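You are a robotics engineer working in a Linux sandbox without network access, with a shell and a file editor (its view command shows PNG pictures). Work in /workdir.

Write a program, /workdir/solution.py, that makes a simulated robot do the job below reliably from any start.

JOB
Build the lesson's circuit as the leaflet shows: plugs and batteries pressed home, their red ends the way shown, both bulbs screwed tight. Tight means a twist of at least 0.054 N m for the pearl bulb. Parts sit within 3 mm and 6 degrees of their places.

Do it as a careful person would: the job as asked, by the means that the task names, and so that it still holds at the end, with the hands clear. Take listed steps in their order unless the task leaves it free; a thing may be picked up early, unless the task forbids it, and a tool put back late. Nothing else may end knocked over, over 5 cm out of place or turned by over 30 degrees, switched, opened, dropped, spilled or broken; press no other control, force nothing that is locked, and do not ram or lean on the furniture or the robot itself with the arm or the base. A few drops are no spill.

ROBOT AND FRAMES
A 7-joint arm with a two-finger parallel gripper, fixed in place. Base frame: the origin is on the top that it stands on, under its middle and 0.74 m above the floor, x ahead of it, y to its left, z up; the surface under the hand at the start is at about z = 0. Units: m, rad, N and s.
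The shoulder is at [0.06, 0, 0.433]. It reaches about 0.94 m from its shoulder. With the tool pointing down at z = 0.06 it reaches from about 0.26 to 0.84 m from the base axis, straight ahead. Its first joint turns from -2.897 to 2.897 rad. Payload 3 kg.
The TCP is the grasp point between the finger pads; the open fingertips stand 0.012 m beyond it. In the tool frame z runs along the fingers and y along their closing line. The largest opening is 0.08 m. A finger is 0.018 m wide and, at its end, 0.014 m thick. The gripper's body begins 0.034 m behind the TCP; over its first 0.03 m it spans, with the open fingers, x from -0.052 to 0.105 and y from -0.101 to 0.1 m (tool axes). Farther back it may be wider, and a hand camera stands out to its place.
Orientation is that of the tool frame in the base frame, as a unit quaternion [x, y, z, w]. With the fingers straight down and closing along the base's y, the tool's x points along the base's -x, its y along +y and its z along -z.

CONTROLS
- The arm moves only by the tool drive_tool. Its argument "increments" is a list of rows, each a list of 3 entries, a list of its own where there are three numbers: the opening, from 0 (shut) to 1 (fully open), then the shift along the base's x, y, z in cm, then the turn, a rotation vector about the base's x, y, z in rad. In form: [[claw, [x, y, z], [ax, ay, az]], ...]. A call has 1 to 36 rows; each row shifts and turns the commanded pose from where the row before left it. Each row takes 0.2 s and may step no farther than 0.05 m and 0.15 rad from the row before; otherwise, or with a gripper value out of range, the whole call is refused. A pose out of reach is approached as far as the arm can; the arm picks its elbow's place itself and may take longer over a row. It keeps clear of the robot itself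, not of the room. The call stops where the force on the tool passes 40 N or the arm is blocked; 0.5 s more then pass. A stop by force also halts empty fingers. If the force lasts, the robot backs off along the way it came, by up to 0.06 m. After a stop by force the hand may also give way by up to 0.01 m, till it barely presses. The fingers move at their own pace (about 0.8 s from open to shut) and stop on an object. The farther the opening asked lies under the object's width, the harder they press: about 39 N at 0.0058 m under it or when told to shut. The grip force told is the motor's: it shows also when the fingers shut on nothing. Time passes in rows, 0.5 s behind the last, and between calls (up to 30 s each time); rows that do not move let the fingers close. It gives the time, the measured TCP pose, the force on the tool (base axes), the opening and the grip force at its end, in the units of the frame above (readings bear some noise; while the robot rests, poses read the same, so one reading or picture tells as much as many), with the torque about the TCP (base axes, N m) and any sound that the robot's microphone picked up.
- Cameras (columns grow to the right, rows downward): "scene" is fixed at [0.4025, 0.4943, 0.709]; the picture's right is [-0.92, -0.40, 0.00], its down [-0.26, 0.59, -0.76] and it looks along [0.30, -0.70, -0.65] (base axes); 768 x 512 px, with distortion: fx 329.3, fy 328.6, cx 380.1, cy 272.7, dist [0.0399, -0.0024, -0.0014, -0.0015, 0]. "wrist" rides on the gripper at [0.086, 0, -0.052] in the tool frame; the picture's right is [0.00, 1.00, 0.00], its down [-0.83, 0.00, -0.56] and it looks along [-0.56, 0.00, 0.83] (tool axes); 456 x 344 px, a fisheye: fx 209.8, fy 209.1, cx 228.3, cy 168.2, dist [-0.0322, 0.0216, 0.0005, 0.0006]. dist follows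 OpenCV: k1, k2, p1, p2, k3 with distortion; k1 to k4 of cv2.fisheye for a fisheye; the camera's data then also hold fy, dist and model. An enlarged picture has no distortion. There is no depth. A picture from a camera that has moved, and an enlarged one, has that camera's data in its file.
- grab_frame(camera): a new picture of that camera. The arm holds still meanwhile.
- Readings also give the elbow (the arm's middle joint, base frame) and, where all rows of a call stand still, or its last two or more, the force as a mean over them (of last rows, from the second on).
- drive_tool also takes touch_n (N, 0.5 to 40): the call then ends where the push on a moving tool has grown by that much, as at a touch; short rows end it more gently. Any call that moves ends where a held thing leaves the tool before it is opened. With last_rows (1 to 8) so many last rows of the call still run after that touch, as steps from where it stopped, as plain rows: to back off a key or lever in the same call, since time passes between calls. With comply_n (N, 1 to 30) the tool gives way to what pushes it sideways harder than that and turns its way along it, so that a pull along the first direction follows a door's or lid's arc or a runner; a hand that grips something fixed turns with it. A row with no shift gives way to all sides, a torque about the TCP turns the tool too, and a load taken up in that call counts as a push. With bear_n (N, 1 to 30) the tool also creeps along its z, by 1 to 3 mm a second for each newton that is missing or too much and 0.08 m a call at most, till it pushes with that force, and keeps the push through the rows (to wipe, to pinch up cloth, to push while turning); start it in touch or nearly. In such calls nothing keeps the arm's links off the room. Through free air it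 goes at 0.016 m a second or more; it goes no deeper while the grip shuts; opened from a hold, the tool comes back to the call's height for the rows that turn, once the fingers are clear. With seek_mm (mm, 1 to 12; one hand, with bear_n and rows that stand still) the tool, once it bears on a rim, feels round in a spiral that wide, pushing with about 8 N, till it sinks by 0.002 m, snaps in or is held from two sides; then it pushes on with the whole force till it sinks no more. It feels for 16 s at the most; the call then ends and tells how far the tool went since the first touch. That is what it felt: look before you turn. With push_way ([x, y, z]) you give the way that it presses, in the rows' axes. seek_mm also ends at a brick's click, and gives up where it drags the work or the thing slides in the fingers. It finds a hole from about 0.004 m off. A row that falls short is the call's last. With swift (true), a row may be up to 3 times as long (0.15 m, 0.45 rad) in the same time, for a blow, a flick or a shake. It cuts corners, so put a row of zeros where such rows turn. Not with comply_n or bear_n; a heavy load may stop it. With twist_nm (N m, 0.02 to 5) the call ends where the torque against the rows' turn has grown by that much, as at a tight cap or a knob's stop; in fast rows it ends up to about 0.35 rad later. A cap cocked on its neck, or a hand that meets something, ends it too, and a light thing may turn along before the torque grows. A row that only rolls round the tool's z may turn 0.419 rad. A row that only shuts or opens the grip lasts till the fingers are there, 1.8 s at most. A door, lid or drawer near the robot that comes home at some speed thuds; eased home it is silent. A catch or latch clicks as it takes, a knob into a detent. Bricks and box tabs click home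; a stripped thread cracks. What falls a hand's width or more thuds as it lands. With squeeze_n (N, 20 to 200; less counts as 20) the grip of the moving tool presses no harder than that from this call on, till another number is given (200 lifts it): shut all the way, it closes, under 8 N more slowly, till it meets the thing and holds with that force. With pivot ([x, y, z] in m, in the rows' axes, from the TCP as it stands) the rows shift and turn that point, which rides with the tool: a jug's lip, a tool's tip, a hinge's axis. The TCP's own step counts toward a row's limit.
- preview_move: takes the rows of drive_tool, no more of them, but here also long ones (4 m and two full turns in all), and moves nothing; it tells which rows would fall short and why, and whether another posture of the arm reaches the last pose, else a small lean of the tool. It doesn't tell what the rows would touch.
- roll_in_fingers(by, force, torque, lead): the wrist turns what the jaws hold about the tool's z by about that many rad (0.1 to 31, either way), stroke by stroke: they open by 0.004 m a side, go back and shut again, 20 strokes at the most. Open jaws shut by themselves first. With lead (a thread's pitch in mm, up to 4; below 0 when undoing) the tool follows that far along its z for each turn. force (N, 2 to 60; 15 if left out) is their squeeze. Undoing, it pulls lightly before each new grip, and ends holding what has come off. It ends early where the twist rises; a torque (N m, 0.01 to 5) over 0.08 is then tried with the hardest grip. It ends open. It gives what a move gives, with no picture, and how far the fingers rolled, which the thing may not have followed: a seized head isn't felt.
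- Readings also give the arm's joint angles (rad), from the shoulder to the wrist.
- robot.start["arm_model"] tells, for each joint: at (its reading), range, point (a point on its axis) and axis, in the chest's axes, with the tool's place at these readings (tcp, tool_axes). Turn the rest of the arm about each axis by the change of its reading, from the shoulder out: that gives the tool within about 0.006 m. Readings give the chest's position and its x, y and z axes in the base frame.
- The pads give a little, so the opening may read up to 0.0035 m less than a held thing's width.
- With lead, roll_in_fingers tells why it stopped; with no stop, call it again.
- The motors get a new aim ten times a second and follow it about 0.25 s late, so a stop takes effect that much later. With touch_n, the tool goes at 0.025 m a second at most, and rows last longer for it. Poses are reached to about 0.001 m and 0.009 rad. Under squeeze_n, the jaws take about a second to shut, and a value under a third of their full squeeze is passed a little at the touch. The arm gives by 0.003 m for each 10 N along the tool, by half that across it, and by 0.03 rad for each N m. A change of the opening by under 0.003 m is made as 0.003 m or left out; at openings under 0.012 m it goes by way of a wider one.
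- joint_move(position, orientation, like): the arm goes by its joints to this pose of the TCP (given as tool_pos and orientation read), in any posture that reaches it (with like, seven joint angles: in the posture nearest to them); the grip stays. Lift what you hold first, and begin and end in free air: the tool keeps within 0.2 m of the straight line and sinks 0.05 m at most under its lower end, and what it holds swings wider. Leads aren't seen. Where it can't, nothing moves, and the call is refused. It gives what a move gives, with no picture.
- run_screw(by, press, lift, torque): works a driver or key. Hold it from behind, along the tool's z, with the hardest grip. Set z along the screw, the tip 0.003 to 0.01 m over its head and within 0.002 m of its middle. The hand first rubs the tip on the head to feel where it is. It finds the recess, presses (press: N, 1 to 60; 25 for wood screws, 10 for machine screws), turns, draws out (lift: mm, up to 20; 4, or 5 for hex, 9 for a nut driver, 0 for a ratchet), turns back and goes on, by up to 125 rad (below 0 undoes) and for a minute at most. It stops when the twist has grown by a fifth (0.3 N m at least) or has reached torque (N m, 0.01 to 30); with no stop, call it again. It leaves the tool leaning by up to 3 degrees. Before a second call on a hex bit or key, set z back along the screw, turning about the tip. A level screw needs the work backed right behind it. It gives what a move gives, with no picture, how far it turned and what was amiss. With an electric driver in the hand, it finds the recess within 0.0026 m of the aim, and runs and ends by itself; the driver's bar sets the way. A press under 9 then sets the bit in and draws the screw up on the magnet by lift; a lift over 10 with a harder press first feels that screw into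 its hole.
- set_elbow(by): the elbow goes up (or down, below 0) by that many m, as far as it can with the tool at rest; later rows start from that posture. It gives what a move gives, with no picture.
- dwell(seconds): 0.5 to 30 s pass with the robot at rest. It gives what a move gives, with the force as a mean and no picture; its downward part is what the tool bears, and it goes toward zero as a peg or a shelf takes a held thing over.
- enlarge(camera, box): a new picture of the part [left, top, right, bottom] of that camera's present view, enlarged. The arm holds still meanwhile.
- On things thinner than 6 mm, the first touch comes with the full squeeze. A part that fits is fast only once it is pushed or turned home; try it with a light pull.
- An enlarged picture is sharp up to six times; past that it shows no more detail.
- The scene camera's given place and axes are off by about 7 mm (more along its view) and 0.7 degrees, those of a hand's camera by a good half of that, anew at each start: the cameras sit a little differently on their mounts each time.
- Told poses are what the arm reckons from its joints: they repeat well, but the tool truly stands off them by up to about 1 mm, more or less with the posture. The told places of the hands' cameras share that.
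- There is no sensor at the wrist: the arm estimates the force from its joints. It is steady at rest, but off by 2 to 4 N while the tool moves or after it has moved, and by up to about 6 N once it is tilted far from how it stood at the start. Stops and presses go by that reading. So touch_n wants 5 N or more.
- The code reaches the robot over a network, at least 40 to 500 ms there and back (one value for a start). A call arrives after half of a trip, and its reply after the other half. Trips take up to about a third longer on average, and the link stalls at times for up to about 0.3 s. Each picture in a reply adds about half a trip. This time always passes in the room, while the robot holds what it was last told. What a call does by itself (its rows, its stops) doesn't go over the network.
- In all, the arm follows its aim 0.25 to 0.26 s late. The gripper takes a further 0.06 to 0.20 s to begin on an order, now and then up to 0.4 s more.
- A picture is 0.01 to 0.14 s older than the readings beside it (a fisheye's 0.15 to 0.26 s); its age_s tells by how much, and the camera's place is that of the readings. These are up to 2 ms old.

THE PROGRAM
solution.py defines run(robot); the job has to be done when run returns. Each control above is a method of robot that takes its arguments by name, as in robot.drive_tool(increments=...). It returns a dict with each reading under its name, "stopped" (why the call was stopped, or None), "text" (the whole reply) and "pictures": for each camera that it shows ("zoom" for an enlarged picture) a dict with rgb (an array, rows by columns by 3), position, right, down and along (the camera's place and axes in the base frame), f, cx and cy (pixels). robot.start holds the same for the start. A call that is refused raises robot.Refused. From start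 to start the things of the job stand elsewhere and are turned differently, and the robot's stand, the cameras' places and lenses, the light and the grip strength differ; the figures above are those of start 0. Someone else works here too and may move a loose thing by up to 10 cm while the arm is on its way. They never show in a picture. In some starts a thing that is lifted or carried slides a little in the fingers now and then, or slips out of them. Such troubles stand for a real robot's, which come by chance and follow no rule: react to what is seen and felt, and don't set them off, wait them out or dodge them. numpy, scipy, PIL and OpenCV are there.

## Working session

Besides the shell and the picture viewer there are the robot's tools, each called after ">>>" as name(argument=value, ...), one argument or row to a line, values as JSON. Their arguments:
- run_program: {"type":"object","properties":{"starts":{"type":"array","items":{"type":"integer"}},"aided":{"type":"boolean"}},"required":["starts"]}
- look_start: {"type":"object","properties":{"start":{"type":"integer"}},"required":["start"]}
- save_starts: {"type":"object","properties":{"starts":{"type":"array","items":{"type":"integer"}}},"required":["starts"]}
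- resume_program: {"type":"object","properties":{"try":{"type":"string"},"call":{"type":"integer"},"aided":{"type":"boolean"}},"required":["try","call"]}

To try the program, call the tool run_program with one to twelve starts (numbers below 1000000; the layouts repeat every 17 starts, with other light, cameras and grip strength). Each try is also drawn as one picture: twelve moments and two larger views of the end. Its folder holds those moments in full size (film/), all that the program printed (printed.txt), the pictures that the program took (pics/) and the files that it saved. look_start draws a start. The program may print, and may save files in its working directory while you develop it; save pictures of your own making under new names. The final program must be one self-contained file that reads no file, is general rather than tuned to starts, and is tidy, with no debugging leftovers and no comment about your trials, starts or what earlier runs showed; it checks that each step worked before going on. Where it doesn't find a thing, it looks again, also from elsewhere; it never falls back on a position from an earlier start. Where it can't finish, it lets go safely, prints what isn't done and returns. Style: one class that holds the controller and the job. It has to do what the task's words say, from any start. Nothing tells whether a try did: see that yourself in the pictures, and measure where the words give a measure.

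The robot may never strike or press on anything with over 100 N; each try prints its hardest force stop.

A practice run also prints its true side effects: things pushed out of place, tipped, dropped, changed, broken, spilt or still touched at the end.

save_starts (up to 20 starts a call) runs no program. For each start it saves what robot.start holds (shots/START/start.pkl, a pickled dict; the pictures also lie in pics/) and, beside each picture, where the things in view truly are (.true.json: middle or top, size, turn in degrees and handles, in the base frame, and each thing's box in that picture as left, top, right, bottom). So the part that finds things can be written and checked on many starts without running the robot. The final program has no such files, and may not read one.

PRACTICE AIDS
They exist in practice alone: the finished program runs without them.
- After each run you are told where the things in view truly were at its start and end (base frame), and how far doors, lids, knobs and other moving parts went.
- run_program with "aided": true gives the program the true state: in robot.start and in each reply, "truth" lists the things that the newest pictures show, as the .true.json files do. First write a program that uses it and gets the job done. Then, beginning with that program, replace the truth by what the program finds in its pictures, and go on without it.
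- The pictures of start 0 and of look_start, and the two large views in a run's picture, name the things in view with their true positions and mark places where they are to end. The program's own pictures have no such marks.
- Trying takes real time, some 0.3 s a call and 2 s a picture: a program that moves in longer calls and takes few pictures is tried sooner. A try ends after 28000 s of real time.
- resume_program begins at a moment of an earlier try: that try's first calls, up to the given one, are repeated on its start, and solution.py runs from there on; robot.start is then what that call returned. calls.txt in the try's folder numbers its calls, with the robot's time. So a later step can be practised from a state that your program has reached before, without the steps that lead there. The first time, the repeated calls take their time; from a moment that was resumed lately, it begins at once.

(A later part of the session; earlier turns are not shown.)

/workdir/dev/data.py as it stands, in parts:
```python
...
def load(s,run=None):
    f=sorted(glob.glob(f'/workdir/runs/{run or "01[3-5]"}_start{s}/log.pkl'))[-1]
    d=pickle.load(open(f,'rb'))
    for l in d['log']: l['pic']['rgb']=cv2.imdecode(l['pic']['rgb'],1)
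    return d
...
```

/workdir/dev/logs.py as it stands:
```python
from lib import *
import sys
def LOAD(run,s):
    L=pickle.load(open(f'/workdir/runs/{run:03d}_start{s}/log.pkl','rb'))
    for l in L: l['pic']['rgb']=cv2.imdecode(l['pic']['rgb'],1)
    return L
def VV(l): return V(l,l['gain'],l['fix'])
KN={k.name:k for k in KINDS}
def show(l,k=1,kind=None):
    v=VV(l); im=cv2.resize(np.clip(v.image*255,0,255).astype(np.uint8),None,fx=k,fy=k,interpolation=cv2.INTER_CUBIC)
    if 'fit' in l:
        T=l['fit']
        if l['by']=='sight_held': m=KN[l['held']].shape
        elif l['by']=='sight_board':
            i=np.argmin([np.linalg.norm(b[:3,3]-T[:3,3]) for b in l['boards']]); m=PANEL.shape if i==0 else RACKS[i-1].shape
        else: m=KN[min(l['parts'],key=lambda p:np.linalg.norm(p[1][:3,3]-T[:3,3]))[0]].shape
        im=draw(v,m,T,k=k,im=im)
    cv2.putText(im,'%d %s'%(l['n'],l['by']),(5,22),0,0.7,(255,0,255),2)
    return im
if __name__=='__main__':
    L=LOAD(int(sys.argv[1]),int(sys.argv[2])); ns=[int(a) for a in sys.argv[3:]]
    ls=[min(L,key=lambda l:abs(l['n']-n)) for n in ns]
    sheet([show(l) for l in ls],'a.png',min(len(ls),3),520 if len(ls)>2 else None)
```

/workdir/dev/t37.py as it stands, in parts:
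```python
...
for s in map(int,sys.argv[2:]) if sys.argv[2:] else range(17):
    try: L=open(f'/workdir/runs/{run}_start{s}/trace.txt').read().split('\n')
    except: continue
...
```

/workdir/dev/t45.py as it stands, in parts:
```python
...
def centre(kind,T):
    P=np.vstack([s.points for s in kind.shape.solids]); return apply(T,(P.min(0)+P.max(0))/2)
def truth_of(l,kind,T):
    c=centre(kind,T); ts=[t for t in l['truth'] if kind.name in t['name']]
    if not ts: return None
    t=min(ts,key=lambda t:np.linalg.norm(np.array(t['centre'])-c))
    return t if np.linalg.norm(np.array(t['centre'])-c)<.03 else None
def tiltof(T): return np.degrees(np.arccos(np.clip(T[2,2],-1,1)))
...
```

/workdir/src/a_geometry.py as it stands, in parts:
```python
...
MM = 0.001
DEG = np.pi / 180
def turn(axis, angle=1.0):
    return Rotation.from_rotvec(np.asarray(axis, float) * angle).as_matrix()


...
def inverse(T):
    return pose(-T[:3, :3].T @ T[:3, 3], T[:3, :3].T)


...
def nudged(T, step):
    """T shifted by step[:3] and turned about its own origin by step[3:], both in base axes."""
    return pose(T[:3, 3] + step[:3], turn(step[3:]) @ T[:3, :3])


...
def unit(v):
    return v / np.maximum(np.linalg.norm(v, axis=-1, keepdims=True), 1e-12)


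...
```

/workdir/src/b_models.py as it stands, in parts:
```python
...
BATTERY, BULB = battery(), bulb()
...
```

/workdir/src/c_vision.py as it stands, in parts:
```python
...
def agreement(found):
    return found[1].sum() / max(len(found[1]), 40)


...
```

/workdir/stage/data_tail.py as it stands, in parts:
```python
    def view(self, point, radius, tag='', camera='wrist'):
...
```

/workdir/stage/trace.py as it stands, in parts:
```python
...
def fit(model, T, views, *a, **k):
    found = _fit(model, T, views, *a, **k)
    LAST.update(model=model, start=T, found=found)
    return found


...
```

View /workdir/pics/a.png

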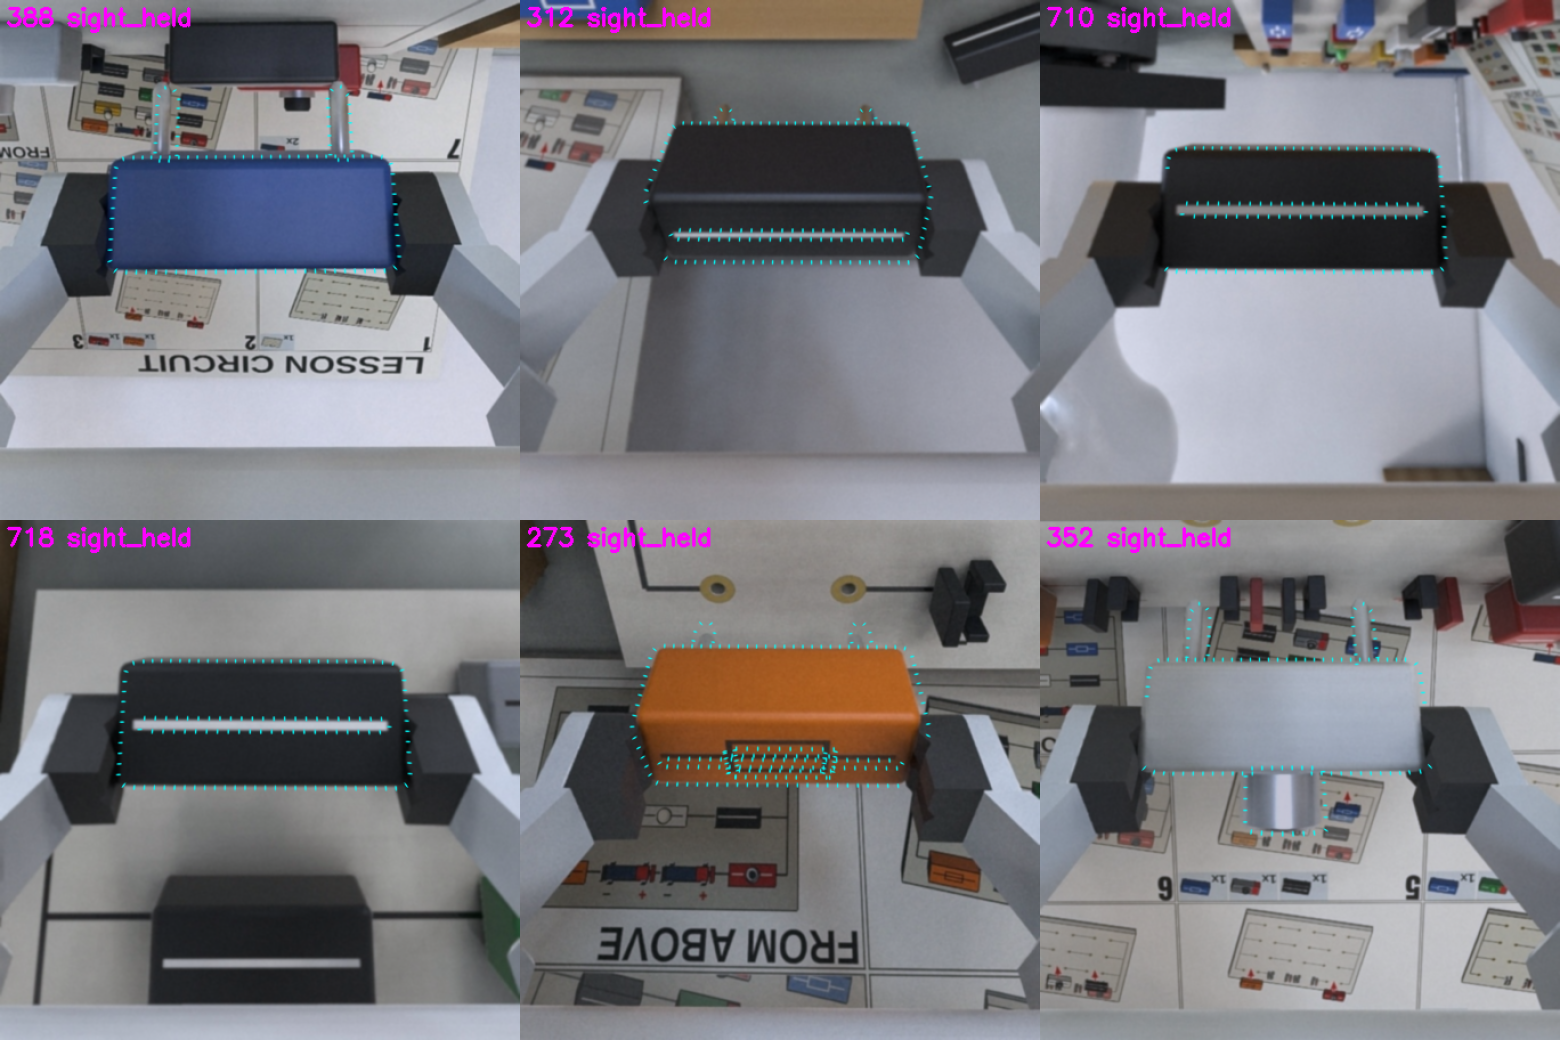

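```bash
cd /workdir/dev; cat > t47.py <<'E'
from t45 import *
S=pickle.load(open('held.pkl','rb'))
R=[]
for q in S:
    kind=KN[q[0]['held']]; ih=q[0]['in_hand']; row=[];bad=False
    for k,l in enumerate(q):
        T=l['tool']@ih; t=truth_of(l,kind,T)
        if not t: continue
        d=(np.array(t['centre'])-centre(kind,T))*1000; e=t['tilt']-tiltof(T)
        if kind.name=='battery': e=t['tilt']-abs(np.degrees(np.arcsin(T[2,0])))
        dl=d@l['tool'][:3,:3]
        R.append([k,*dl,e,kind.name=='bulb',kind.name=='battery'])
        bad|=(np.linalg.norm(d)>3 or abs(e)>2.5) and kind.name!='bulb'
        row.append('%d: d %s (tool %s) e %.0f'%(l['n'],d.round(1),dl.round(1),e))
    if bad: print(q[0]['run'],kind.name,'gap %.0f'%(q[0]['gap']*1000),' | '.join(row))
R=np.array(R)
for k in (0,1):
    m=(R[:,0]==k)&(R[:,5]==0)&(R[:,6]==0); print(k,m.sum(),'mean',R[m,1:5].mean(0)); print(np.percentile(np.abs(R[m,1:5]),[50,75,90,95,98],axis=0))
E
python t47.py
```

```text
(17, 0) fuse gap 21 236: d [0.9 0.6 0.4] (tool [-1.1 -0.2 -0.4]) e -0 | 241: d [ 0.2 -0.  -3.9] (tool [-0.1 -0.1  3.9]) e 1
(17, 0) battery gap 13 865: d [1.1 1.4 0.2] (tool [ 1.7 -0.2 -0.2]) e -0 | 869: d [ 1.6  0.9 -0.3] (tool [1.8 0.4 0.3]) e 9 | 876: d [ 1.1  1.1 -0.1] (tool [ 1.6 -0.1  0.1]) e 9
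(17, 0) battery gap 13 895: d [1.7 0.4 0.4] (tool [ 1.5  0.8 -0.4]) e -0 | 899: d [ 0.6  0.6 -0.6] (tool [ 0.9 -0.   0.6]) e 5
(17, 1) battery gap 13 821: d [0.7 1.  0.9] (tool [ 1.   0.7 -0.9]) e -0 | 827: d [0.5 1.4 0.1] (tool [ 1.5  0.5 -0.1]) e 5
(17, 11) white lamp gap 53 340: d [ 0.4  0.3 -0.2] (tool [-0.3 -0.1  0.4]) e 0 | 349: d [ 3.5  0.1 -0.6] (tool [ 1.2 -0.1  3.3]) e 3
(17, 11) link gap 53 518: d [1.5 0.3 0.2] (tool [ 1.5 -0.3 -0.4]) e -0 | 524: d [-0.8 -0.3 -3.6] (tool [ 1.1 -0.3  3.5]) e -0 | 531: d [-0.6 -0.4 -3.6] (tool [ 1.  -0.4  3.5]) e -0
(17, 11) link gap 53 760: d [ 0.1 -0.1  0.3] (tool [-0.3  0.  -0.1]) e 0 | 769: d [-2.6 -0.2  0.6] (tool [ 2.2 -0.2  1.5]) e 3
(17, 11) battery gap 13 895: d [0.  1.6 1. ] (tool [ 1.6  0.  -1. ]) e 3 | 899: d [0.3 1.6 0.7] (tool [ 1.5  0.3 -0.7]) e 1
(17, 11) battery gap 13 917: d [-0.3  2.2  0.3] (tool [ 2.2 -0.3 -0.3]) e 1 | 921: d [-0.3  1.7  0.2] (tool [ 1.7 -0.3 -0.3]) e 4
(17, 2) white lamp gap 53 610: d [ 0.1 -0.1  0.4] (tool [-0.4  0.  -0.2]) e 0 | 619: d [ 0.2 -0.3 -3.1] (tool [-2.2  0.3  2.2]) e 4
(17, 3) battery gap 13 1686: d [0.2 3.3 1. ] (tool [ 3.3  0.2 -1. ]) e 3 | 1690: d [-0.6  2.7  1. ] (tool [ 2.6 -1.  -0.9]) e 1
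(17, 4) battery gap 13 1121: d [-0.6  2.1  1.2] (tool [ 2.1 -0.6 -1.2]) e 2 | 1125: d [-0.1  1.8  0.8] (tool [ 1.8 -0.1 -0.9]) e 2 | 1133: d [-0.5  1.1  1.3] (tool [ 1.1 -0.5 -1.4]) e 3
(17, 5) fuse gap 53 252: d [ 1.  -1.   0.1] (tool [-1.4 -0.  -0.1]) e -0 | 257: d [ 0.6 -1.2 -2.9] (tool [-1.3 -0.4  2.9]) e 2
(17, 5) white lamp gap 53 311: d [ 0.3 -0.4 -3.4] (tool [-0.5 -0.1  3.4]) e 1 | 315: d [-0.1 -0.9 -3.7] (tool [-0.5 -0.8  3.7]) e -0
(17, 5) diode gap 53 440: d [ 1.  -0.7  0.7] (tool [ 1.2 -0.2 -0.7]) e -0 | 446: d [ 0.2 -1.1 -5.6] (tool [1.  0.6 5.5]) e 3 | 453: d [ 0.3 -1.1 -5. ] (tool [0.8 0.6 5. ]) e -3
(17, 5) battery gap 13 969: d [0.6 1.2 0. ] (tool [ 1.3 -0.4 -0. ]) e 1 | 973: d [1.  0.6 0. ] (tool [ 1.1  0.2 -0. ]) e 7
(17, 5) battery gap 13 1037: d [1.7 0.5 1.2] (tool [-1.7 -0.2 -1.2]) e 134 | 1041: d [0.8 1.1 0.7] (tool [-1.4  0.1 -0.8]) e 132
(17, 6) yellow lamp gap 53 330: d [-0.1 -0.2  0.5] (tool [-0.   0.3 -0.5]) e -0 | 337: d [-0.8 -0.6 -5.4] (tool [-0.8  0.6  5.4]) e 2
(17, 7) battery gap 13 1243: d [0.2 0.9 1.3] (tool [ 0.9  0.  -1.3]) e 4 | 1247: d [-0.2  1.9  1.1] (tool [ 1.9 -0.4 -1.2]) e -0
(17, 7) battery gap 13 1266: d [0.8 2.6 0.1] (tool [ 2.7  0.2 -0.1]) e -0 | 1270: d [ 0.1  2.9 -0.4] (tool [2.9 0.  0.3]) e 3 | 1278: d [-0.3  2.5  0.1] (tool [ 2.5 -0.3 -0.1]) e 3
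(17, 8) fuse gap 53 225: d [-0.1  0.   0. ] (tool [-0.   0.  -0.1]) e -0 | 233: d [ 3.1 -2.1 -0.1] (tool [-2.6  0.8  2.5]) e 4
(17, 8) yellow lamp gap 53 343: d [ 0.7  0.1 -0. ] (tool [ 0.5 -0.6 -0. ]) e -0 | 353: d [-0.6  0.3 -5.7] (tool [0.3 0.1 5.7]) e 2 | 360: d [-1.3  0.9 -5.3] (tool [-0.4  0.3  5.5]) e -1
(17, 8) battery gap 13 1111: d [1.1 1.1 0.8] (tool [-1.6 -0.1 -0.8]) e 2 | 1116: d [1.5 0.3 0.5] (tool [-1.3 -0.8 -0.6]) e 10 | 1123: d [0.6 0.3 0.7] (tool [-0.6 -0.2 -0.7]) e 11
(24, 10) battery gap 13 986: d [-0.7  2.6  0.7] (tool [ 2.6 -0.7 -0.7]) e 1 | 991: d [0.1 2.1 0.1] (tool [ 2.1 -0.1 -0.2]) e 3
(24, 10) battery gap 12 1010: d [-0.2  3.3  0.4] (tool [ 3.3 -0.2 -0.4]) e 2 | 1015: d [-0.2  2.1  0.2] (tool [ 2.  -0.4 -0.3]) e 5
(24, 12) battery gap 13 1042: d [-0.2  2.1  0.2] (tool [ 2.  -0.3 -0.2]) e 2 | 1047: d [-0.7  1.6  0.9] (tool [ 1.6 -0.4 -1. ]) e 3
(24, 13) fuse gap 53 268: d [-0.6  0.  -0. ] (tool [0.6 0.1 0. ]) e -0 | 273: d [-0.2  0.4 -2.9] (tool [0.2 0.4 2.9]) e 1 | 280: d [ 0.3 -0.  -3.7] (tool [ 0.2 -0.   3.7]) e -0
(24, 13) white lamp gap 53 373: d [-0.6  0.4  0.2] (tool [-0.3 -0.7 -0.1]) e 0 | 379: d [-0.3  0.2 -2.4] (tool [-2.  -0.2  1.4]) e 4 | 387: d [-2.  -0.4 -4.1] (tool [-4.5  0.4  0.9]) e 6 | 397: d [-3.4  0.2 -4.9] (tool [-6.  -0.1 -0.1]) e 13
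(24, 13) yellow lamp gap 53 443: d [-0.7 -0.5  0.1] (tool [-0.7  0.4 -0.1]) e -0 | 449: d [ 1.5  0.1 -4.1] (tool [-1.6  0.   4. ]) e 2
(24, 13) link gap 53 671: d [-0.8  1.1  0.3] (tool [ 0.7  0.2 -1.1]) e -0 | 679: d [-3.2  0.2  0.9] (tool [2.8 0.2 1.7]) e 4
(24, 13) battery gap 13 805: d [-0.3  0.6  0.4] (tool [ 0.6 -0.2 -0.4]) e 2 | 809: d [0.1 1.2 0. ] (tool [ 1.2  0.2 -0. ]) e 8
(24, 13) battery gap 13 830: d [ 0.1  1.  -0.9] (tool [1.  0.1 0.9]) e 2 | 834: d [-0.   1.  -0.8] (tool [ 1.  -0.1  0.7]) e 6
(24, 14) fuse gap 53 244: d [-0.3 -1.2 -0.1] (tool [ 0.5  1.  -0.3]) e 0 | 252: d [ 0.6 -1.4 -1.4] (tool [-2.  -0.5 -0.2]) e 5
(24, 14) fuse gap 21 272: d [ 0.4 -1.2  0.3] (tool [-0.6  1.1 -0.3]) e -0 | 279: d [-1.4 -0.4 -2.7] (tool [1.3 0.6 2.7]) e -0
(24, 14) battery gap 13 918: d [0.4 1.1 0.1] (tool [ 1.  -0.5 -0.1]) e 8 | 923: d [ 0.   0.8 -0.1] (tool [ 0.6 -0.6  0.2]) e 2
(24, 16) fuse gap 19 308: d [ 0.3 -0.  -8.5] (tool [-0.1  0.3  8.5]) e -0
(24, 16) buzzer gap 54 723: d [0.2 0.3 0.7] (tool [ 0.6  0.3 -0.3]) e -0 | 731: d [-2.6  0.  -1.5] (tool [-1.  -0.1  2.9]) e 1
(24, 16) battery gap 13 956: d [-0.   2.8  0.7] (tool [ 2.8 -0.  -0.7]) e 2 | 960: d [0.3 2.2 0.3] (tool [ 2.2  0.3 -0.4]) e 8
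(24, 16) battery gap 13 981: d [0.8 1.7 0.8] (tool [ 1.7  0.8 -0.8]) e 3 | 985: d [0.  2.1 1. ] (tool [ 2.   0.  -1.1]) e 5
(24, 2) yellow lamp gap 53 487: d [0.8 0.4 0.6] (tool [-0.8  0.4 -0.6]) e -0 | 493: d [-0.5  0.2 -3.2] (tool [-0.5 -0.2  3.2]) e 1
(24, 6) fuse gap 53 235: d [-1.  -0.1 -1.8] (tool [-2.1  0.1  0.2]) e -3 | 241: d [-2.  -0.1 -0.7] (tool [-1.3  0.1  1.6]) e -4
(24, 6) battery gap 13 877: d [-0.8  1.1  1.1] (tool [ 1.  -0.9 -1.1]) e 2 | 881: d [-0.6  0.5  0.6] (tool [ 0.5 -0.6 -0.6]) e 5
(24, 6) battery gap 13 902: d [-0.3  1.1  1.7] (tool [ 1.1 -0.4 -1.7]) e 2 | 906: d [-0.6  1.1  0.3] (tool [ 1.1 -0.6 -0.2]) e 9
(24, 8) resistor gap 53 418: d [ 0.8  0.  -0. ] (tool [-0.5  0.6  0. ]) e -0 | 426: d [ 0.1  0.4 -8.4] (tool [-0.1 -0.3  8.4]) e 0
(24, 8) battery gap 13 843: d [0.6 0.1 0. ] (tool [ 0.5  0.4 -0. ]) e 7 | 847: d [1.  0.4 0.8] (tool [ 1.   0.3 -0.8]) e 1
(24, 8) battery gap 50 868: d [-0.5  0.9  0.8] (tool [ 1.   0.3 -0.8]) e -0 | 872: d [-0.2  1.2  1.4] (tool [ 1.   0.7 -1.3]) e 4
(24, 8) battery gap 13 887: d [ 0.8  0.5 -0.3] (tool [1.  0.2 0.3]) e 27 | 891: d [ 0.9  1.1 -0.1] (tool [ 1.5 -0.1  0.1]) e 29
(24, 9) resistor gap 53 446: d [-0.1  0.2  0.5] (tool [ 0.1  0.2 -0.5]) e -0 | 452: d [-0.8  0.3 -4.4] (tool [-0.7 -0.3  4.4]) e -0
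(24, 9) buzzer gap 53 699: d [0.1 0.2 0.4] (tool [-0.1  0.2 -0.4]) e -0 | 704: d [ 0.6  0.2 -3.1] (tool [-0.9  0.2  3.1]) e 2
(24, 9) battery gap 12 925: d [ 0.2  1.2 -0.1] (tool [1.2 0.2 0.1]) e -0 | 931: d [0.3 1.6 0.6] (tool [ 1.6  0.4 -0.6]) e 6
(24, 9) battery gap 13 952: d [ 0.3  1.3 -0. ] (tool [1.3 0.3 0. ]) e 5 | 957: d [0.3 1.  0.5] (tool [ 1.   0.4 -0.4]) e 1
0 392 mean [ 0.03 -0.01 -0.33 -0.05]
[[0.51 0.31 0.41 0.09]
 [0.88 0.5  0.73 0.16]
 [1.2  0.78 1.1  0.29]
 [1.43 0.95 1.26 0.37]
 [1.66 1.19 1.52 0.54]]
1 284 mean [ 0.03  0.02 -0.06  0.08]
[[0.52 0.31 0.53 0.35]
 [0.81 0.49 0.97 0.48]
 [1.28 0.64 1.66 0.65]
 [1.52 0.76 2.9  1.67]
 [2.01 0.84 3.92 3.53]]
```

```bash
cd /workdir/dev; cat > t48.py <<'E'
from t45 import *
from multiprocessing import Pool
S=[q for q in pickle.load(open('held.pkl','rb')) if q[0]['held'] not in('bulb','battery')]
def cands(l,ih):
    kind=KN[l['held']]; expected=l['tool']@ih; view=VV(l); tool=l['tool']
    ray, closing = unit(expected[:3, 3] - view.eye[:3, 3]), tool[:3, 1]
    axes = np.column_stack([unit(np.cross(closing, ray)), closing, unit(ray - closing * (ray @ closing))])
    def refine(shift,roll,give,lean,reaches=(3, 2, 1.2, 0.8, 0.5, 0.4)):
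        start=nudged(expected,np.r_[shift,closing*roll])
        return fit(kind.shape,start,[view],reaches,(give,.7*MM,give,.02,lean,.02),axes)
    return refine,axes,expected
def v0(l,ih):
    refine,axes,e=cands(l,ih)
    f=refine(0*Z,0,4*MM,.3)
    if agreement(f)<.6:
        f=max((refine(axes@(a,0,d),r,4*MM,.3) for a,d,r in itertools.product((-5*MM,0,5*MM),(-4*MM,0,4*MM),(-.3,0,.3))),key=merit)
    return f
def mk(give0,lean0,give1,lean1,gain,reach0=(1.5,1,.7,.5,.4)):
    def v(l,ih):
        refine,axes,e=cands(l,ih)
        f=refine(0*Z,0,give0*MM,lean0,reach0)
        g=max((refine(-d*MM*Z,0,give1*MM,lean1) for d in (0,4,8)),key=merit)
        if agreement(g)>agreement(f)+gain: f=g
        if agreement(f)<.6:
            f=max([f]+[refine(axes@(a,0,d),r,4*MM,.3) for a,d,r in itertools.product((-5*MM,0,5*MM),(-4*MM,0,4*MM),(-.3,0,.3))],key=merit)
        return f
    return v
VAR={'v0':v0,'a':mk(.5,.005,3,.03,.06),'b':mk(.5,.005,3,.015,.04),'c':mk(.8,.008,3,.05,.08),'d':mk(.3,.003,2,.02,.1)}
def runseq(a):
    name,i=a; q=S[i]; kind=KN[q[0]['held']]; ih=q[0]['in_hand']; out=[]
    for k,l in enumerate(q):
        f=VAR[name](l,ih)
        if agreement(f)>.35: ih=inverse(l['tool'])@f[0]
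        T=l['tool']@ih; t=truth_of(l,kind,T)
        if t:
            d=(centre(kind,T)-t['centre'])*1000
            out.append((i,k,tiltof(T)-t['tilt'],np.hypot(*d[:2]),d[2],agreement(f)))
    return out
if __name__=='__main__':
    for name in (sys.argv[1:] or VAR):
        with Pool(2) as p: R=np.array([r for o in p.map(runseq,[(name,i) for i in range(len(S))]) for r in o])
        m=R[:,1]>0
        print(name,m.sum(),'tilt',np.percentile(np.abs(R[m,2]),[50,90,95,98,100]),'xy',np.percentile(R[m,3],[50,90,95,98,100]),'z',np.percentile(np.abs(R[m,4]),[50,90,98,100]))
        for r in R[m&((np.abs(R[:,2])>2.5)|(R[:,3]>2.3))]: print('    ',S[int(r[0])][0]['run'],S[int(r[0])][0]['held'],S[int(r[0])][int(r[1])]['n'],r[2:])
E
time OMP_NUM_THREADS=1 python t48.py
```

```text
v0 329 tilt [0.43 1.32 2.78 3.77 6.09] xy [1.01 1.7  1.9  2.2  4.97] z [0.62 1.42 2.64 3.58]
     (17, 1) resistor 559 [-2.66  2.21 -0.81  0.68]
     (17, 10) fuse 494 [ 2.91  0.53 -0.9   0.79]
     (17, 11) link 503 [-0.96  2.37 -0.46  0.78]
     (17, 5) fuse 257 [ 2.8   1.14 -1.47  0.77]
     (17, 5) resistor 392 [4.03 3.07 0.43 0.78]
     (17, 5) link 718 [-2.78  0.15 -3.09  0.9 ]
     (17, 5) link 725 [-2.77  0.36 -3.58  0.92]
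     (17, 5) link 748 [-2.9   0.88 -3.5   0.93]
     (17, 6) link 831 [-2.68  0.8  -3.24  0.95]
     (17, 6) link 838 [-2.86  1.09 -3.36  0.95]
     (17, 8) fuse 233 [-3.18  1.12 -0.56  0.75]
     (24, 12) white lamp 456 [3.07 1.56 0.7  0.77]
     (24, 13) white lamp 387 [-5.2   1.92 -0.49  0.62]
     (24, 13) link 679 [-3.71  1.2  -2.66  0.92]
     (24, 14) white lamp 341 [ 6.09  2.45 -0.77  0.76]
     (24, 2) white lamp 352 [5.37 0.39 0.48 0.63]
     (24, 2) white lamp 359 [-3.47  2.19 -0.18  0.7 ]
     (24, 2) white lamp 371 [-3.69  4.5   0.48  0.62]
     (24, 2) white lamp 378 [-1.34  4.97  0.6   0.64]
     (24, 2) resistor 525 [6.01 2.35 1.42 0.83]
     (24, 6) fuse 241 [ 4.83  1.73 -0.57  0.78]
     (24, 6) link 710 [-2.61  0.07 -2.62  0.94]
     (24, 9) fuse 278 [ 3.85  1.26 -1.2   0.76]
a 329 tilt [0.35 1.19 2.42 3.36 8.74] xy [0.93 1.53 1.72 1.97 3.75] z [0.58 1.41 2.83 3.78]
     (17, 11) white lamp 349 [-3.46  1.8   0.51  0.75]
     (17, 11) link 503 [-0.68  2.31 -0.46  0.78]
     (17, 11) link 769 [-4.29  0.58 -3.65  0.87]
     (17, 2) white lamp 619 [-3.81  1.53  2.56  0.63]
     (17, 5) link 725 [-2.58  0.33 -3.63  0.92]
     (17, 5) link 748 [-2.68  0.83 -3.55  0.93]
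     (17, 6) link 838 [-2.51  1.04 -3.78  0.94]
     (17, 8) fuse 233 [-4.01  0.94 -0.69  0.76]
     (24, 10) link 431 [ 1.2   2.85 -0.71  0.86]
     (24, 13) white lamp 379 [-2.65  1.12 -0.47  0.82]
     (24, 13) white lamp 387 [-8.74  2.61 -1.74  0.63]
     (24, 13) link 679 [-3.72  1.21 -2.77  0.92]
     (24, 14) fuse 252 [-3.28  1.63 -1.27  0.86]
     (24, 2) white lamp 371 [ 3.23  2.99 -0.19  0.62]
     (24, 2) white lamp 378 [4.02 3.75 0.   0.67]
     (24, 2) white lamp 414 [-2.67  0.38 -1.9   0.77]
     (24, 6) fuse 241 [ 2.94  0.84 -0.14  0.76]
     (24, 6) link 710 [-2.7   0.17 -2.11  0.94]
b 329 tilt [ 0.35  0.9   1.71  3.52 15.04] xy [0.94 1.53 1.73 1.95 8.49] z [0.58 1.34 2.38 5.96]
     (17, 11) white lamp 349 [-3.46  1.8   0.51  0.75]
     (17, 11) link 503 [-0.6   2.34 -0.44  0.78]
     (17, 11) link 769 [-3.27  0.65 -5.33  0.85]
     (17, 2) white lamp 619 [-3.93  0.99  0.4   0.68]
     (17, 5) diode 446 [-3.39  1.67 -1.11  0.68]
     (17, 5) diode 453 [ 2.54  1.26 -1.54  0.68]
     (17, 8) fuse 233 [-4.03  0.93 -0.7   0.75]
     (24, 10) link 431 [-0.    8.49 -1.56  0.68]
     (24, 13) white lamp 379 [-3.57  1.28 -0.2   0.81]
     (24, 13) white lamp 397 [-15.04   3.4   -5.96   0.61]
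     (24, 13) link 679 [-3.84  1.23 -2.67  0.91]
     (24, 14) fuse 252 [-4.2   1.9  -1.24  0.86]
     (24, 2) white lamp 371 [ 3.23  2.99 -0.19  0.62]
     (24, 2) white lamp 378 [4.02 3.75 0.   0.67]
     (24, 2) link 840 [-0.68  2.36 -0.22  0.8 ]
     (24, 6) fuse 241 [ 3.48  0.81 -0.22  0.75]
c 329 tilt [0.35 0.75 1.72 3.23 8.78] xy [0.94 1.54 1.66 1.85 2.59] z [0.58 1.33 2.16 3.45]
     (17, 11) white lamp 349 [-3.65  1.57  0.21  0.78]
     (17, 5) link 718 [-2.7   0.07 -3.04  0.92]
     (17, 5) link 725 [-2.81  0.37 -3.45  0.92]
     (17, 5) link 748 [-2.89  0.85 -3.4   0.93]
     (17, 8) fuse 233 [-4.08  0.94 -0.7   0.76]
     (24, 13) white lamp 379 [-3.84  1.43  1.38  0.76]
     (24, 13) white lamp 387 [-8.78  2.59 -2.18  0.64]
     (24, 13) link 679 [-3.68  1.21 -2.78  0.92]
     (24, 14) fuse 252 [-4.64  2.25  0.62  0.8 ]
     (24, 6) fuse 241 [ 4.01  1.64 -0.45  0.78]
d 329 tilt [0.35 0.73 1.43 2.77 4.66] xy [0.9  1.47 1.67 1.87 8.41] z [0.47 1.18 1.74 3.03]
     (17, 11) white lamp 349 [-3.92  1.52  0.17  0.79]
     (17, 5) diode 446 [-2.97  1.74 -1.17  0.69]
     (17, 8) fuse 233 [-4.31  0.9  -0.8   0.68]
     (24, 10) link 431 [-0.01  8.41 -1.54  0.68]
     (24, 13) white lamp 379 [-3.31  1.22 -0.31  0.81]
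     (24, 13) link 679 [-3.69  1.24 -3.03  0.92]
     (24, 14) fuse 252 [-4.66  2.27  1.21  0.77]
     (24, 2) white lamp 414 [-2.6   0.4  -2.17  0.77]
     (24, 6) fuse 241 [ 3.36  0.46 -0.03  0.71]
real	1m33.237s
user	2m56.481s
sys	0m1.065s
```

```bash
cd /workdir/dev; cat > t49.py <<'E'
import t48
from t48 import *
def mk2(give0,lean0,give1,lean1,gain,wild=.6,reach0=(1.5,1,.7,.5,.4),reach1=(3, 2, 1.2, 0.8, 0.5, 0.4)):
    def v(l,ih):
        refine,axes,e=cands(l,ih); tool=l['tool']
        f=refine(0*Z,0,give0*MM,lean0,reach0)
        shifts=[0*Z]+[tool[:3,:3]@turn(Y,a*DEG)@Z*d*MM for a in(-45,0,45) for d in (4,8)]
        g=max((refine(s,0,give1*MM,lean1,reach1) for s in shifts),key=merit)
        if agreement(g)>agreement(f)+gain: f=g
        if agreement(f)<wild:
            g=max([refine(s,r,4*MM,.15) for s in shifts for r in (-.3,0,.3)],key=merit)
            if agreement(g)>agreement(f)+gain: f=g
        return f
    return v
VAR.update(e=mk2(.5,.005,2.5,.04,.09),f=mk2(.3,.003,2,.03,.1,.7),g=mk2(.8,.008,2,.05,.08,.7),h=mk2(.5,.004,2,.05,.12,.7,reach1=(2,1.2,.8,.5,.4)))
if __name__=='__main__':
    for name in sys.argv[1:]:
        with Pool(2) as p: R=np.array([r for o in p.map(runseq,[(name,i) for i in range(len(S))]) for r in o])
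        m=R[:,1]>0
        print(name,m.sum(),'tilt',np.percentile(np.abs(R[m,2]),[50,90,95,98,100]),'xy',np.percentile(R[m,3],[50,90,95,98,100]),'z',np.percentile(np.abs(R[m,4]),[50,90,98,100]))
        for r in R[m&((np.abs(R[:,2])>2.5)|(R[:,3]>2.3))]: print('    ',S[int(r[0])][0]['run'],S[int(r[0])][0]['held'],S[int(r[0])][int(r[1])]['n'],r[2:])
E
time OMP_NUM_THREADS=1 python t49.py e f g h
```

```text
e 329 tilt [ 0.35  0.75  1.61  2.83 14.08] xy [0.93 1.5  1.72 2.32 4.07] z [0.56 1.25 2.04 6.77]
     (17, 11) white lamp 349 [-3.46  1.8   0.51  0.75]
     (17, 2) white lamp 619 [-3.81  1.53  2.56  0.63]
     (17, 5) resistor 392 [2.49 3.02 0.32 0.76]
     (17, 5) resistor 400 [-4.36  2.61  0.53  0.73]
     (17, 6) fuse 254 [ 0.45  2.44 -0.27  0.83]
     (17, 8) fuse 233 [-3.83  1.39 -0.62  0.76]
     (24, 10) link 431 [ 1.69  2.38 -0.65  0.89]
     (24, 13) white lamp 397 [-14.08   3.47  -6.77   0.64]
     (24, 13) link 679 [-3.76  1.2  -2.6   0.92]
     (24, 14) fuse 252 [-2.94  1.54 -1.2   0.87]
     (24, 2) white lamp 371 [ 1.97  3.29 -0.07  0.62]
     (24, 2) white lamp 378 [2.74 4.07 0.13 0.65]
     (24, 6) fuse 241 [ 2.71  0.67 -0.06  0.75]
f 329 tilt [0.34 0.73 1.2  2.78 5.43] xy [0.91 1.47 1.67 2.01 3.27] z [0.47 1.18 1.76 3.69]
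     (17, 11) white lamp 349 [-3.49  1.47  0.32  0.8 ]
     (17, 11) link 769 [-4.31  0.66 -3.69  0.87]
     (17, 8) fuse 233 [-3.92  1.49 -0.62  0.76]
     (24, 10) link 431 [ 0.97  3.27 -0.76  0.84]
     (24, 13) white lamp 379 [-2.7   1.13 -0.32  0.82]
     (24, 13) link 679 [-3.72  1.21 -2.73  0.92]
     (24, 14) fuse 252 [-4.66  2.27  1.21  0.77]
     (24, 6) fuse 241 [2.88 0.49 0.04 0.71]
     (24, 6) link 469 [ 5.43  2.11 -1.39  0.76]
g 329 tilt [0.35 0.73 1.75 3.68 9.65] xy [0.95 1.54 1.68 1.86 3.02] z [0.58 1.33 1.9  2.68]
     (17, 10) link 568 [ 2.68  0.16 -1.52  0.9 ]
     (17, 11) white lamp 349 [-3.65  1.57  0.21  0.78]
     (17, 5) resistor 392 [3.54 3.02 0.4  0.78]
     (17, 5) resistor 400 [-5.38  2.63  0.61  0.77]
     (17, 8) fuse 233 [-3.85  1.54 -0.61  0.76]
     (24, 13) white lamp 379 [-3.84  1.43  1.38  0.76]
     (24, 13) white lamp 387 [-8.45  2.49 -0.93  0.61]
     (24, 13) link 679 [-3.71  1.2  -2.68  0.92]
     (24, 14) fuse 252 [-4.64  2.25  0.62  0.8 ]
     (24, 6) fuse 241 [ 9.65  1.07 -1.17  0.78]
h 329 tilt [0.35 0.64 1.1  3.6  8.31] xy [0.91 1.49 1.67 1.89 3.03] z [0.54 1.2  1.81 2.72]
     (17, 11) white lamp 349 [-3.44  1.8   0.52  0.75]
     (17, 2) white lamp 619 [-3.8   1.53  2.56  0.63]
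     (17, 5) resistor 392 [3.52 3.03 0.4  0.78]
     (17, 5) resistor 400 [-5.29  2.63  0.61  0.76]
     (17, 8) fuse 233 [-3.79  1.52 -0.6   0.76]
     (24, 13) white lamp 379 [-3.89  1.44  1.84  0.74]
     (24, 13) white lamp 387 [-8.31  2.51 -0.81  0.6 ]
     (24, 13) link 679 [-3.7   1.2  -2.72  0.92]
     (24, 14) fuse 252 [-4.64  2.3   1.05  0.77]
     (24, 6) fuse 241 [ 2.84  0.54 -0.03  0.73]
real	2m51.353s
user	5m30.834s
sys	0m0.804s
```

```bash
cd /workdir/dev; cat > t50.py <<'E'
from t45 import *
from multiprocessing import Pool
ALL=pickle.load(open('held.pkl','rb'))
S=[q for q in ALL if q[0]['held']==sys.argv[1] or (sys.argv[1]=='plug' and q[0]['held'] not in('bulb','battery'))]
def setup(l,ih):
    kind=KN[l['held']]; expected=l['tool']@ih; view=VV(l); tool=l['tool']
    ray, closing = unit(expected[:3, 3] - view.eye[:3, 3]), tool[:3, 1]
    axes = np.column_stack([unit(np.cross(closing, ray)), closing, unit(ray - closing * (ray @ closing))])
    return kind,expected,view,tool,closing,axes
def v0(l,ih):
    kind,expected,view,tool,closing,axes=setup(l,ih)
    depth, lean = (0.3 * MM, 0.01) if kind is BULB else (4 * MM, 0.3)
    def refine(across, deeper, roll):
        start = nudged(expected, np.r_[axes @ (across, 0, deeper), closing * roll])
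        return fit(kind.shape, start, [view], (3, 2, 1.2, 0.8, 0.5, 0.4), (4 * MM, 0.7 * MM, depth, 0.02, lean, 0.02), axes)
    found = refine(0, 0, 0)
    if agreement(found) < 0.6:
        starts = itertools.product((-5 * MM, 0, 5 * MM), (-depth, 0, depth), (-lean, 0, lean))
        found = max((refine(*start) for start in starts), key=merit)
    return found
def mk(across0,depth0,lean0,gain):
  def v(l,ih):
    kind,expected,view,tool,closing,axes=setup(l,ih)
    def refine(slide, roll, across, depth, lean):
        start = nudged(expected, np.r_[slide, closing * roll])
        return fit(kind.shape, start, [view], (2, 1.2, 0.8, 0.5, 0.4), (across, 0.7 * MM, depth, 0.02, lean, 0.02), axes)
    slides=[0*Z]+[tool[:3,:3]@turn(Y,a*DEG)@Z*d*MM for a in(-45,0,45) for d in (4,8)]
    found=refine(0*Z,0,across0*MM,depth0*MM,lean0)
    for doubt,rolls,give,lean in ((.9,[0],2*MM,.03),(.7,(-.3,0,.3),4*MM,.15)):
        if agreement(found)<doubt:
            other=max((refine(s,r,give,give,lean) for s in slides for r in rolls),key=merit)
            if agreement(other)>agreement(found)+gain: found=other
    return found
  return v
VAR=dict(v0=v0,a=mk(.3,.3,.003,.1),b=mk(1,.3,.003,.1),c=mk(2,.3,.003,.1),d=mk(1,.3,.003,.15))
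def runseq(a):
    name,i=a; q=S[i]; kind=KN[q[0]['held']]; ih=q[0]['in_hand']; out=[]
    for k,l in enumerate(q):
        f=VAR[name](l,ih)
        if agreement(f)>.35: ih=inverse(l['tool'])@f[0]
        T=l['tool']@ih; t=truth_of(l,kind,T)
        if t:
            d=(centre(kind,T)-t['centre'])*1000
            out.append((i,k,0 if kind is BATTERY else tiltof(T)-t['tilt'],np.hypot(*d[:2]),d[2],agreement(f)))
    return out
if __name__=='__main__':
    for name in sys.argv[2:]:
        with Pool(2) as p: R=np.array([r for o in p.map(runseq,[(name,i) for i in range(len(S))]) for r in o])
        m=R[:,1]>0
        print(name,m.sum(),'tilt',np.percentile(np.abs(R[m,2]),[50,90,95,98,100]),'xy',np.percentile(R[m,3],[50,90,95,98,100]),'z',np.percentile(np.abs(R[m,4]),[50,90,98,100]))
        for r in R[m&((np.abs(R[:,2])>(2.5 if sys.argv[1]=='plug' else 8))|(R[:,3]>2.3))]: print('    ',S[int(r[0])][0]['run'],S[int(r[0])][0]['held'],S[int(r[0])][int(r[1])]['n'],r[2:])
E
export OMP_NUM_THREADS=1; python t50.py bulb v0 a b c d; python t50.py battery v0 a b c; python t50.py plug a b d
```

```text
v0 46 tilt [0.82 1.79 2.15 2.85 3.8 ] xy [0.61 1.26 1.34 1.56 1.63] z [0.38 1.36 1.73 1.75]
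a 46 tilt [ 1.47  6.62 11.01 18.13 18.5 ] xy [0.75 2.34 2.93 3.17 3.63] z [ 0.37 10.17 11.87 12.82]
     (17, 1) bulb 732 [18.08  1.58 -2.27  0.58]
     (17, 8) bulb 783 [11.48  1.   -1.86  0.64]
     (17, 8) bulb 869 [ -1.71   2.62 -11.49   0.72]
     (17, 8) bulb 877 [ -0.72   3.63 -10.96   0.67]
     (17, 8) bulb 900 [  0.57   3.12 -11.38   0.68]
     (24, 10) bulb 899 [-0.69  2.46  0.25  0.76]
     (24, 13) bulb 722 [ 9.6   0.24 -3.35  0.7 ]
     (24, 15) bulb 846 [18.5   1.36  0.23  0.73]
     (24, 6) bulb 852 [-0.25  3.03  0.08  0.71]
b 46 tilt [ 0.84  8.57 12.12 17.94 18.47] xy [0.63 1.54 1.72 2.06 2.46] z [0.56 4.13 8.5  9.55]
     (17, 1) bulb 732 [17.88  1.73 -2.61  0.56]
     (17, 1) bulb 795 [12.21  0.66 -7.16  0.64]
     (17, 11) bulb 806 [11.82  1.62 -3.94  0.65]
     (17, 8) bulb 783 [11.47  1.01 -1.77  0.64]
     (24, 10) bulb 899 [-0.72  2.46  0.22  0.76]
     (24, 15) bulb 846 [18.47  1.36  0.2   0.72]
c 46 tilt [ 0.84 10.55 12.12 17.95 18.53] xy [0.64 1.52 1.65 2.09 2.46] z [0.72 4.13 8.47 9.54]
     (17, 1) bulb 732 [17.89  1.61 -2.61  0.57]
     (17, 1) bulb 795 [12.21  0.67 -7.16  0.64]
     (17, 11) bulb 806 [11.82  1.57 -3.94  0.65]
     (17, 8) bulb 783 [11.49  1.   -1.83  0.64]
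     (24, 10) bulb 899 [-0.71  2.46  0.23  0.76]
     (24, 13) bulb 722 [ 9.6   0.21 -3.34  0.68]
     (24, 15) bulb 846 [18.53  1.37  0.19  0.73]
d 46 tilt [ 0.81  2.24  8.37 11.12 12.16] xy [0.63 1.25 1.5  1.61 1.89] z [0.31 2.01 8.08 8.2 ]
     (17, 8) bulb 869 [10.    0.83 -8.2   0.7 ]
     (17, 8) bulb 877 [11.    1.89 -7.66  0.7 ]
     (17, 8) bulb 900 [12.16  1.37 -8.07  0.68]
v0 39 tilt [0. 0. 0. 0. 0.] xy [0.78 1.59 1.85 2.26 2.61] z [0.56 1.19 2.02 2.21]
     (17, 8) battery 1123 [ 0.    2.61 -1.96  0.64]
a 39 tilt [0. 0. 0. 0. 0.] xy [1.17 2.26 2.75 2.84 3.06] z [0.35 0.94 1.41 1.44]
     (17, 3) battery 1690 [ 0.    2.78 -0.85  0.73]
     (17, 3) battery 1711 [ 0.    3.06 -0.2   0.65]
     (17, 7) battery 1270 [0.   2.75 0.3  0.67]
b 39 tilt [0. 0. 0. 0. 0.] xy [1.52 2.34 2.54 2.94 3.07] z [0.41 1.12 1.44 1.47]
     (17, 3) battery 1690 [ 0.    2.9  -0.66  0.75]
     (17, 3) battery 1711 [ 0.    3.07 -0.13  0.66]
     (17, 7) battery 1247 [ 0.    2.48 -0.53  0.72]
     (17, 7) battery 1270 [ 0.   2.5 -0.1  0.7]
     (24, 16) battery 960 [ 0.    2.3  -0.22  0.7 ]
c 39 tilt [0. 0. 0. 0. 0.] xy [1.53 2.35 2.54 2.96 3.07] z [0.39 1.14 1.38 1.47]
     (17, 3) battery 1690 [ 0.    2.93 -0.63  0.75]
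     (17, 3) battery 1711 [ 0.    3.07 -0.13  0.66]
     (17, 7) battery 1247 [ 0.    2.48 -0.51  0.72]
     (17, 7) battery 1270 [ 0.    2.5  -0.11  0.7 ]
     (24, 16) battery 960 [ 0.    2.32 -0.19  0.7 ]
a 329 tilt [0.35 0.74 1.22 2.84 5.49] xy [0.91 1.49 1.69 1.9  3.19] z [0.49 1.22 1.86 5.58]
     (17, 11) white lamp 349 [-3.74  1.52  0.26  0.8 ]
     (17, 11) link 769 [-4.35  0.6  -3.59  0.87]
     (17, 8) fuse 233 [-3.93  1.49 -0.62  0.76]
     (24, 10) link 431 [ 1.01  3.19 -0.75  0.85]
     (24, 13) white lamp 379 [-2.81  1.19 -0.12  0.82]
     (24, 13) link 679 [-3.72  1.21 -2.73  0.92]
     (24, 14) fuse 252 [-4.66  2.27  1.21  0.77]
     (24, 6) fuse 241 [2.88 0.48 0.04 0.72]
     (24, 6) link 469 [ 5.49  2.11 -1.4   0.76]
b 329 tilt [0.34 0.68 1.17 2.49 4.35] xy [0.9  1.47 1.64 1.79 3.19] z [0.5  1.15 1.77 3.59]
     (17, 11) white lamp 349 [-3.45  1.67  0.63  0.77]
     (17, 11) link 769 [-4.35  0.6  -3.59  0.87]
     (17, 8) fuse 233 [-3.91  1.48 -0.62  0.76]
     (24, 10) link 431 [ 1.01  3.19 -0.76  0.85]
     (24, 13) white lamp 379 [-3.93  1.59  2.14  0.72]
     (24, 13) link 679 [-4.12  1.22 -1.12  0.91]
     (24, 14) fuse 252 [-3.28  1.62 -1.34  0.86]
     (24, 6) fuse 241 [ 2.9   0.49 -0.07  0.73]
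d 329 tilt [0.35 0.65 1.14 2.49 4.68] xy [0.89 1.42 1.58 1.76 2.35] z [0.49 1.13 1.75 2.86]
     (17, 11) white lamp 349 [-3.45  1.67  0.63  0.77]
     (17, 2) white lamp 619 [-3.81  1.62  2.86  0.62]
     (17, 8) fuse 233 [-3.91  1.48 -0.62  0.76]
     (24, 13) white lamp 379 [-3.93  1.59  2.14  0.72]
     (24, 13) link 679 [-4.12  1.22 -1.12  0.91]
     (24, 14) fuse 252 [-4.68  2.35  1.24  0.76]
     (24, 6) fuse 241 [ 2.9   0.49 -0.07  0.73]
```

```bash
cd /workdir/dev; cat > t51.py <<'E'
import t50
from t50 import *
def mk3(gain,reaches,plug,doubt=.85):
  def v(l,ih):
    kind,expected,view,tool,closing,axes=setup(l,ih)
    slips=[(4,.3,.01)]*2 if kind is BULB else [(4,4,.15)]*2 if kind is BATTERY else plug
    def refine(slack,start):
        across,depth,lean=np.multiply(slack,(MM,MM,1))
        T=nudged(expected,np.r_[axes@(across*start[0],0,depth*start[1]),closing*lean*start[2]])
        return fit(kind.shape,T,[view],reaches,(across,.7*MM,depth,.02,lean,.02),axes)
    found=refine(slips[0],(0,0,0))
    for slack in slips[1:]:
        if agreement(found)<doubt:
            other=max((refine(slack,s) for s in itertools.product((-2,0,2),repeat=3)),key=merit)
            if agreement(other)>agreement(found)+gain: found=other
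    return found
  return v
P=[(1,.3,.003),(2,2,.03),(4,4,.15)]
VAR.update(e=mk3(.15,(2,1.2,.8,.5,.4),P),f=mk3(.15,(3,2,1.2,.8,.5,.4),P),g=mk3(.13,(2,1.2,.8,.5,.4),P[:1]+[(3,3,.04),(4,4,.15)]))
if __name__=='__main__':
    for name in sys.argv[2:]:
        with Pool(2) as p: R=np.array([r for o in p.map(runseq,[(name,i) for i in range(len(S))]) for r in o])
        m=R[:,1]>0
        print(name,m.sum(),'tilt',np.percentile(np.abs(R[m,2]),[50,90,95,98,100]),'xy',np.percentile(R[m,3],[50,90,95,98,100]),'z',np.percentile(np.abs(R[m,4]),[50,90,98,100]))
        for r in R[m&((np.abs(R[:,2])>(2.5 if sys.argv[1]=='plug' else 8))|(R[:,3]>2.3))]: print('    ',S[int(r[0])][0]['run'],S[int(r[0])][0]['held'],S[int(r[0])][int(r[1])]['n'],r[2:])
E
export OMP_NUM_THREADS=1; python t51.py bulb e f; python t51.py battery e f; time timeout 500 python t51.py plug e
```

```text
e 46 tilt [0.77 1.79 2.09 2.35 3.49] xy [0.57 1.22 1.3  1.48 1.63] z [0.31 1.48 1.96 2.06]
f 46 tilt [0.78 1.82 2.09 2.38 3.49] xy [0.6  1.19 1.38 1.48 1.63] z [0.36 1.48 1.96 2.06]
e 39 tilt [0. 0. 0. 0. 0.] xy [0.79 1.64 1.88 2.35 2.79] z [0.55 1.19 2.17 2.29]
     (17, 8) battery 1123 [ 0.    2.79 -2.13  0.66]
f 39 tilt [0. 0. 0. 0. 0.] xy [0.78 1.64 1.87 2.33 2.78] z [0.55 1.19 2.16 2.29]
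     (17, 8) battery 1123 [ 0.    2.78 -2.12  0.66]
e 329 tilt [0.35 0.68 1.14 3.32 6.95] xy [0.89 1.41 1.6  1.79 2.35] z [0.5  1.15 1.75 2.86]
     (17, 10) link 568 [ 3.21  0.23 -1.49  0.9 ]
     (17, 11) white lamp 349 [-3.45  1.67  0.63  0.77]
     (17, 2) white lamp 619 [-3.81  1.62  2.86  0.62]
     (17, 8) fuse 233 [-4.17  1.08 -0.7   0.76]
     (24, 13) white lamp 379 [-3.93  1.59  2.14  0.72]
     (24, 13) white lamp 387 [-6.95  2.17 -0.79  0.65]
     (24, 13) link 679 [-4.12  1.22 -1.12  0.91]
     (24, 14) fuse 252 [-4.68  2.35  1.24  0.76]
real	2m38.988s
user	4m45.257s
sys	0m0.471s
```

```bash
cd /workdir/runs; grep -H "Trying again\|Giving up" 017_start*/trace.txt 024_start*/trace.txt | sed 's/\/trace.txt//' | sort | uniq -c | sort -k2,2 | head -80
```

```text
      4 017_start0:Trying again: the link did not snap in.
      1 017_start10:Giving up: the hand did not get where it was sent.
      1 017_start10:Trying again: the buzzer did not snap in.
      1 017_start10:Trying again: the link is not where it was.
      2 017_start10:Trying again: joint_move was refused: it found no way there; nothing moved.
     25 017_start10:Trying again: the hand did not get where it was sent.
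      1 017_start11:Trying again: the link did not let the fingers past.
      1 017_start11:Trying again: the resistor slipped out of the fingers.
      1 017_start2:Giving up: joint_move was refused: it found no way there; nothing moved.
     12 017_start2:Trying again: the fuse did not snap in.
     17 017_start2:Trying again: joint_move was refused: it found no way there; nothing moved.
      1 017_start3:Trying again: the link cannot be gripped.
      2 017_start3:Trying again: the link did not snap in.
     19 017_start3:Trying again: the white lamp did not snap in.
      2 017_start4:Trying again: the bulb does not go into its holes.
      7 017_start4:Trying again: the resistor did not snap in.
      2 017_start5:Trying again: the battery slipped out of the fingers.
      1 017_start6:Giving up: the bulb cannot be gripped.
      1 017_start6:Trying again: joint_move was refused: it found no way there; nothing moved.
      1 017_start6:Trying again: the link slipped out of the fingers.
      1 017_start6:Trying again: the resistor is not where it was.
      2 017_start6:Trying again: the resistor does not go into its holes.
     24 017_start6:Trying again: the bulb cannot be gripped.
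     16 017_start7:Trying again: the white lamp did not snap in.
      1 017_start8:Trying again: a move was stopped: the held thing left the tool; the commanded pose is now the measured one.
      1 017_start8:Trying again: the bulb slipped out of the fingers.
      4 017_start8:Trying again: the battery cannot be gripped.
      4 017_start8:Trying again: the yellow lamp did not snap in.
      1 017_start9:Giving up: the hand did not get where it was sent.
      4 017_start9:Trying again: joint_move was refused: it found no way there; nothing moved.
     11 017_start9:Trying again: the hand did not get where it was sent.
     14 017_start9:Trying again: the fuse did not snap in.
      1 024_start10:Trying again: joint_move was refused: it found no way there; nothing moved.
      2 024_start10:Trying again: the link did not snap in.
      1 024_start13:Trying again: the white lamp does not go into its holes.
      1 024_start14:Trying again: the link is not where it was.
      1 024_start16:Trying again: the link was not caught.
      1 024_start16:Trying again: the resistor slipped out of the fingers.
      1 024_start2:Giving up: the bulb cannot be gripped.
      1 024_start2:Trying again: a board has moved.
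      1 024_start2:Trying again: a move was stopped: the held thing left the tool; the commanded pose is now the measured one.
      1 024_start2:Trying again: the bulb slipped out of the fingers.
      1 024_start2:Trying again: the link did not let the fingers past.
      1 024_start2:Trying again: the link slipped out of the fingers.
      1 024_start2:Trying again: the white lamp does not go into its holes.
     23 024_start2:Trying again: the bulb cannot be gripped.
      1 024_start6:Trying again: the resistor is not where it was.
      1 024_start8:Trying again: the fuse did not let the fingers past.
```

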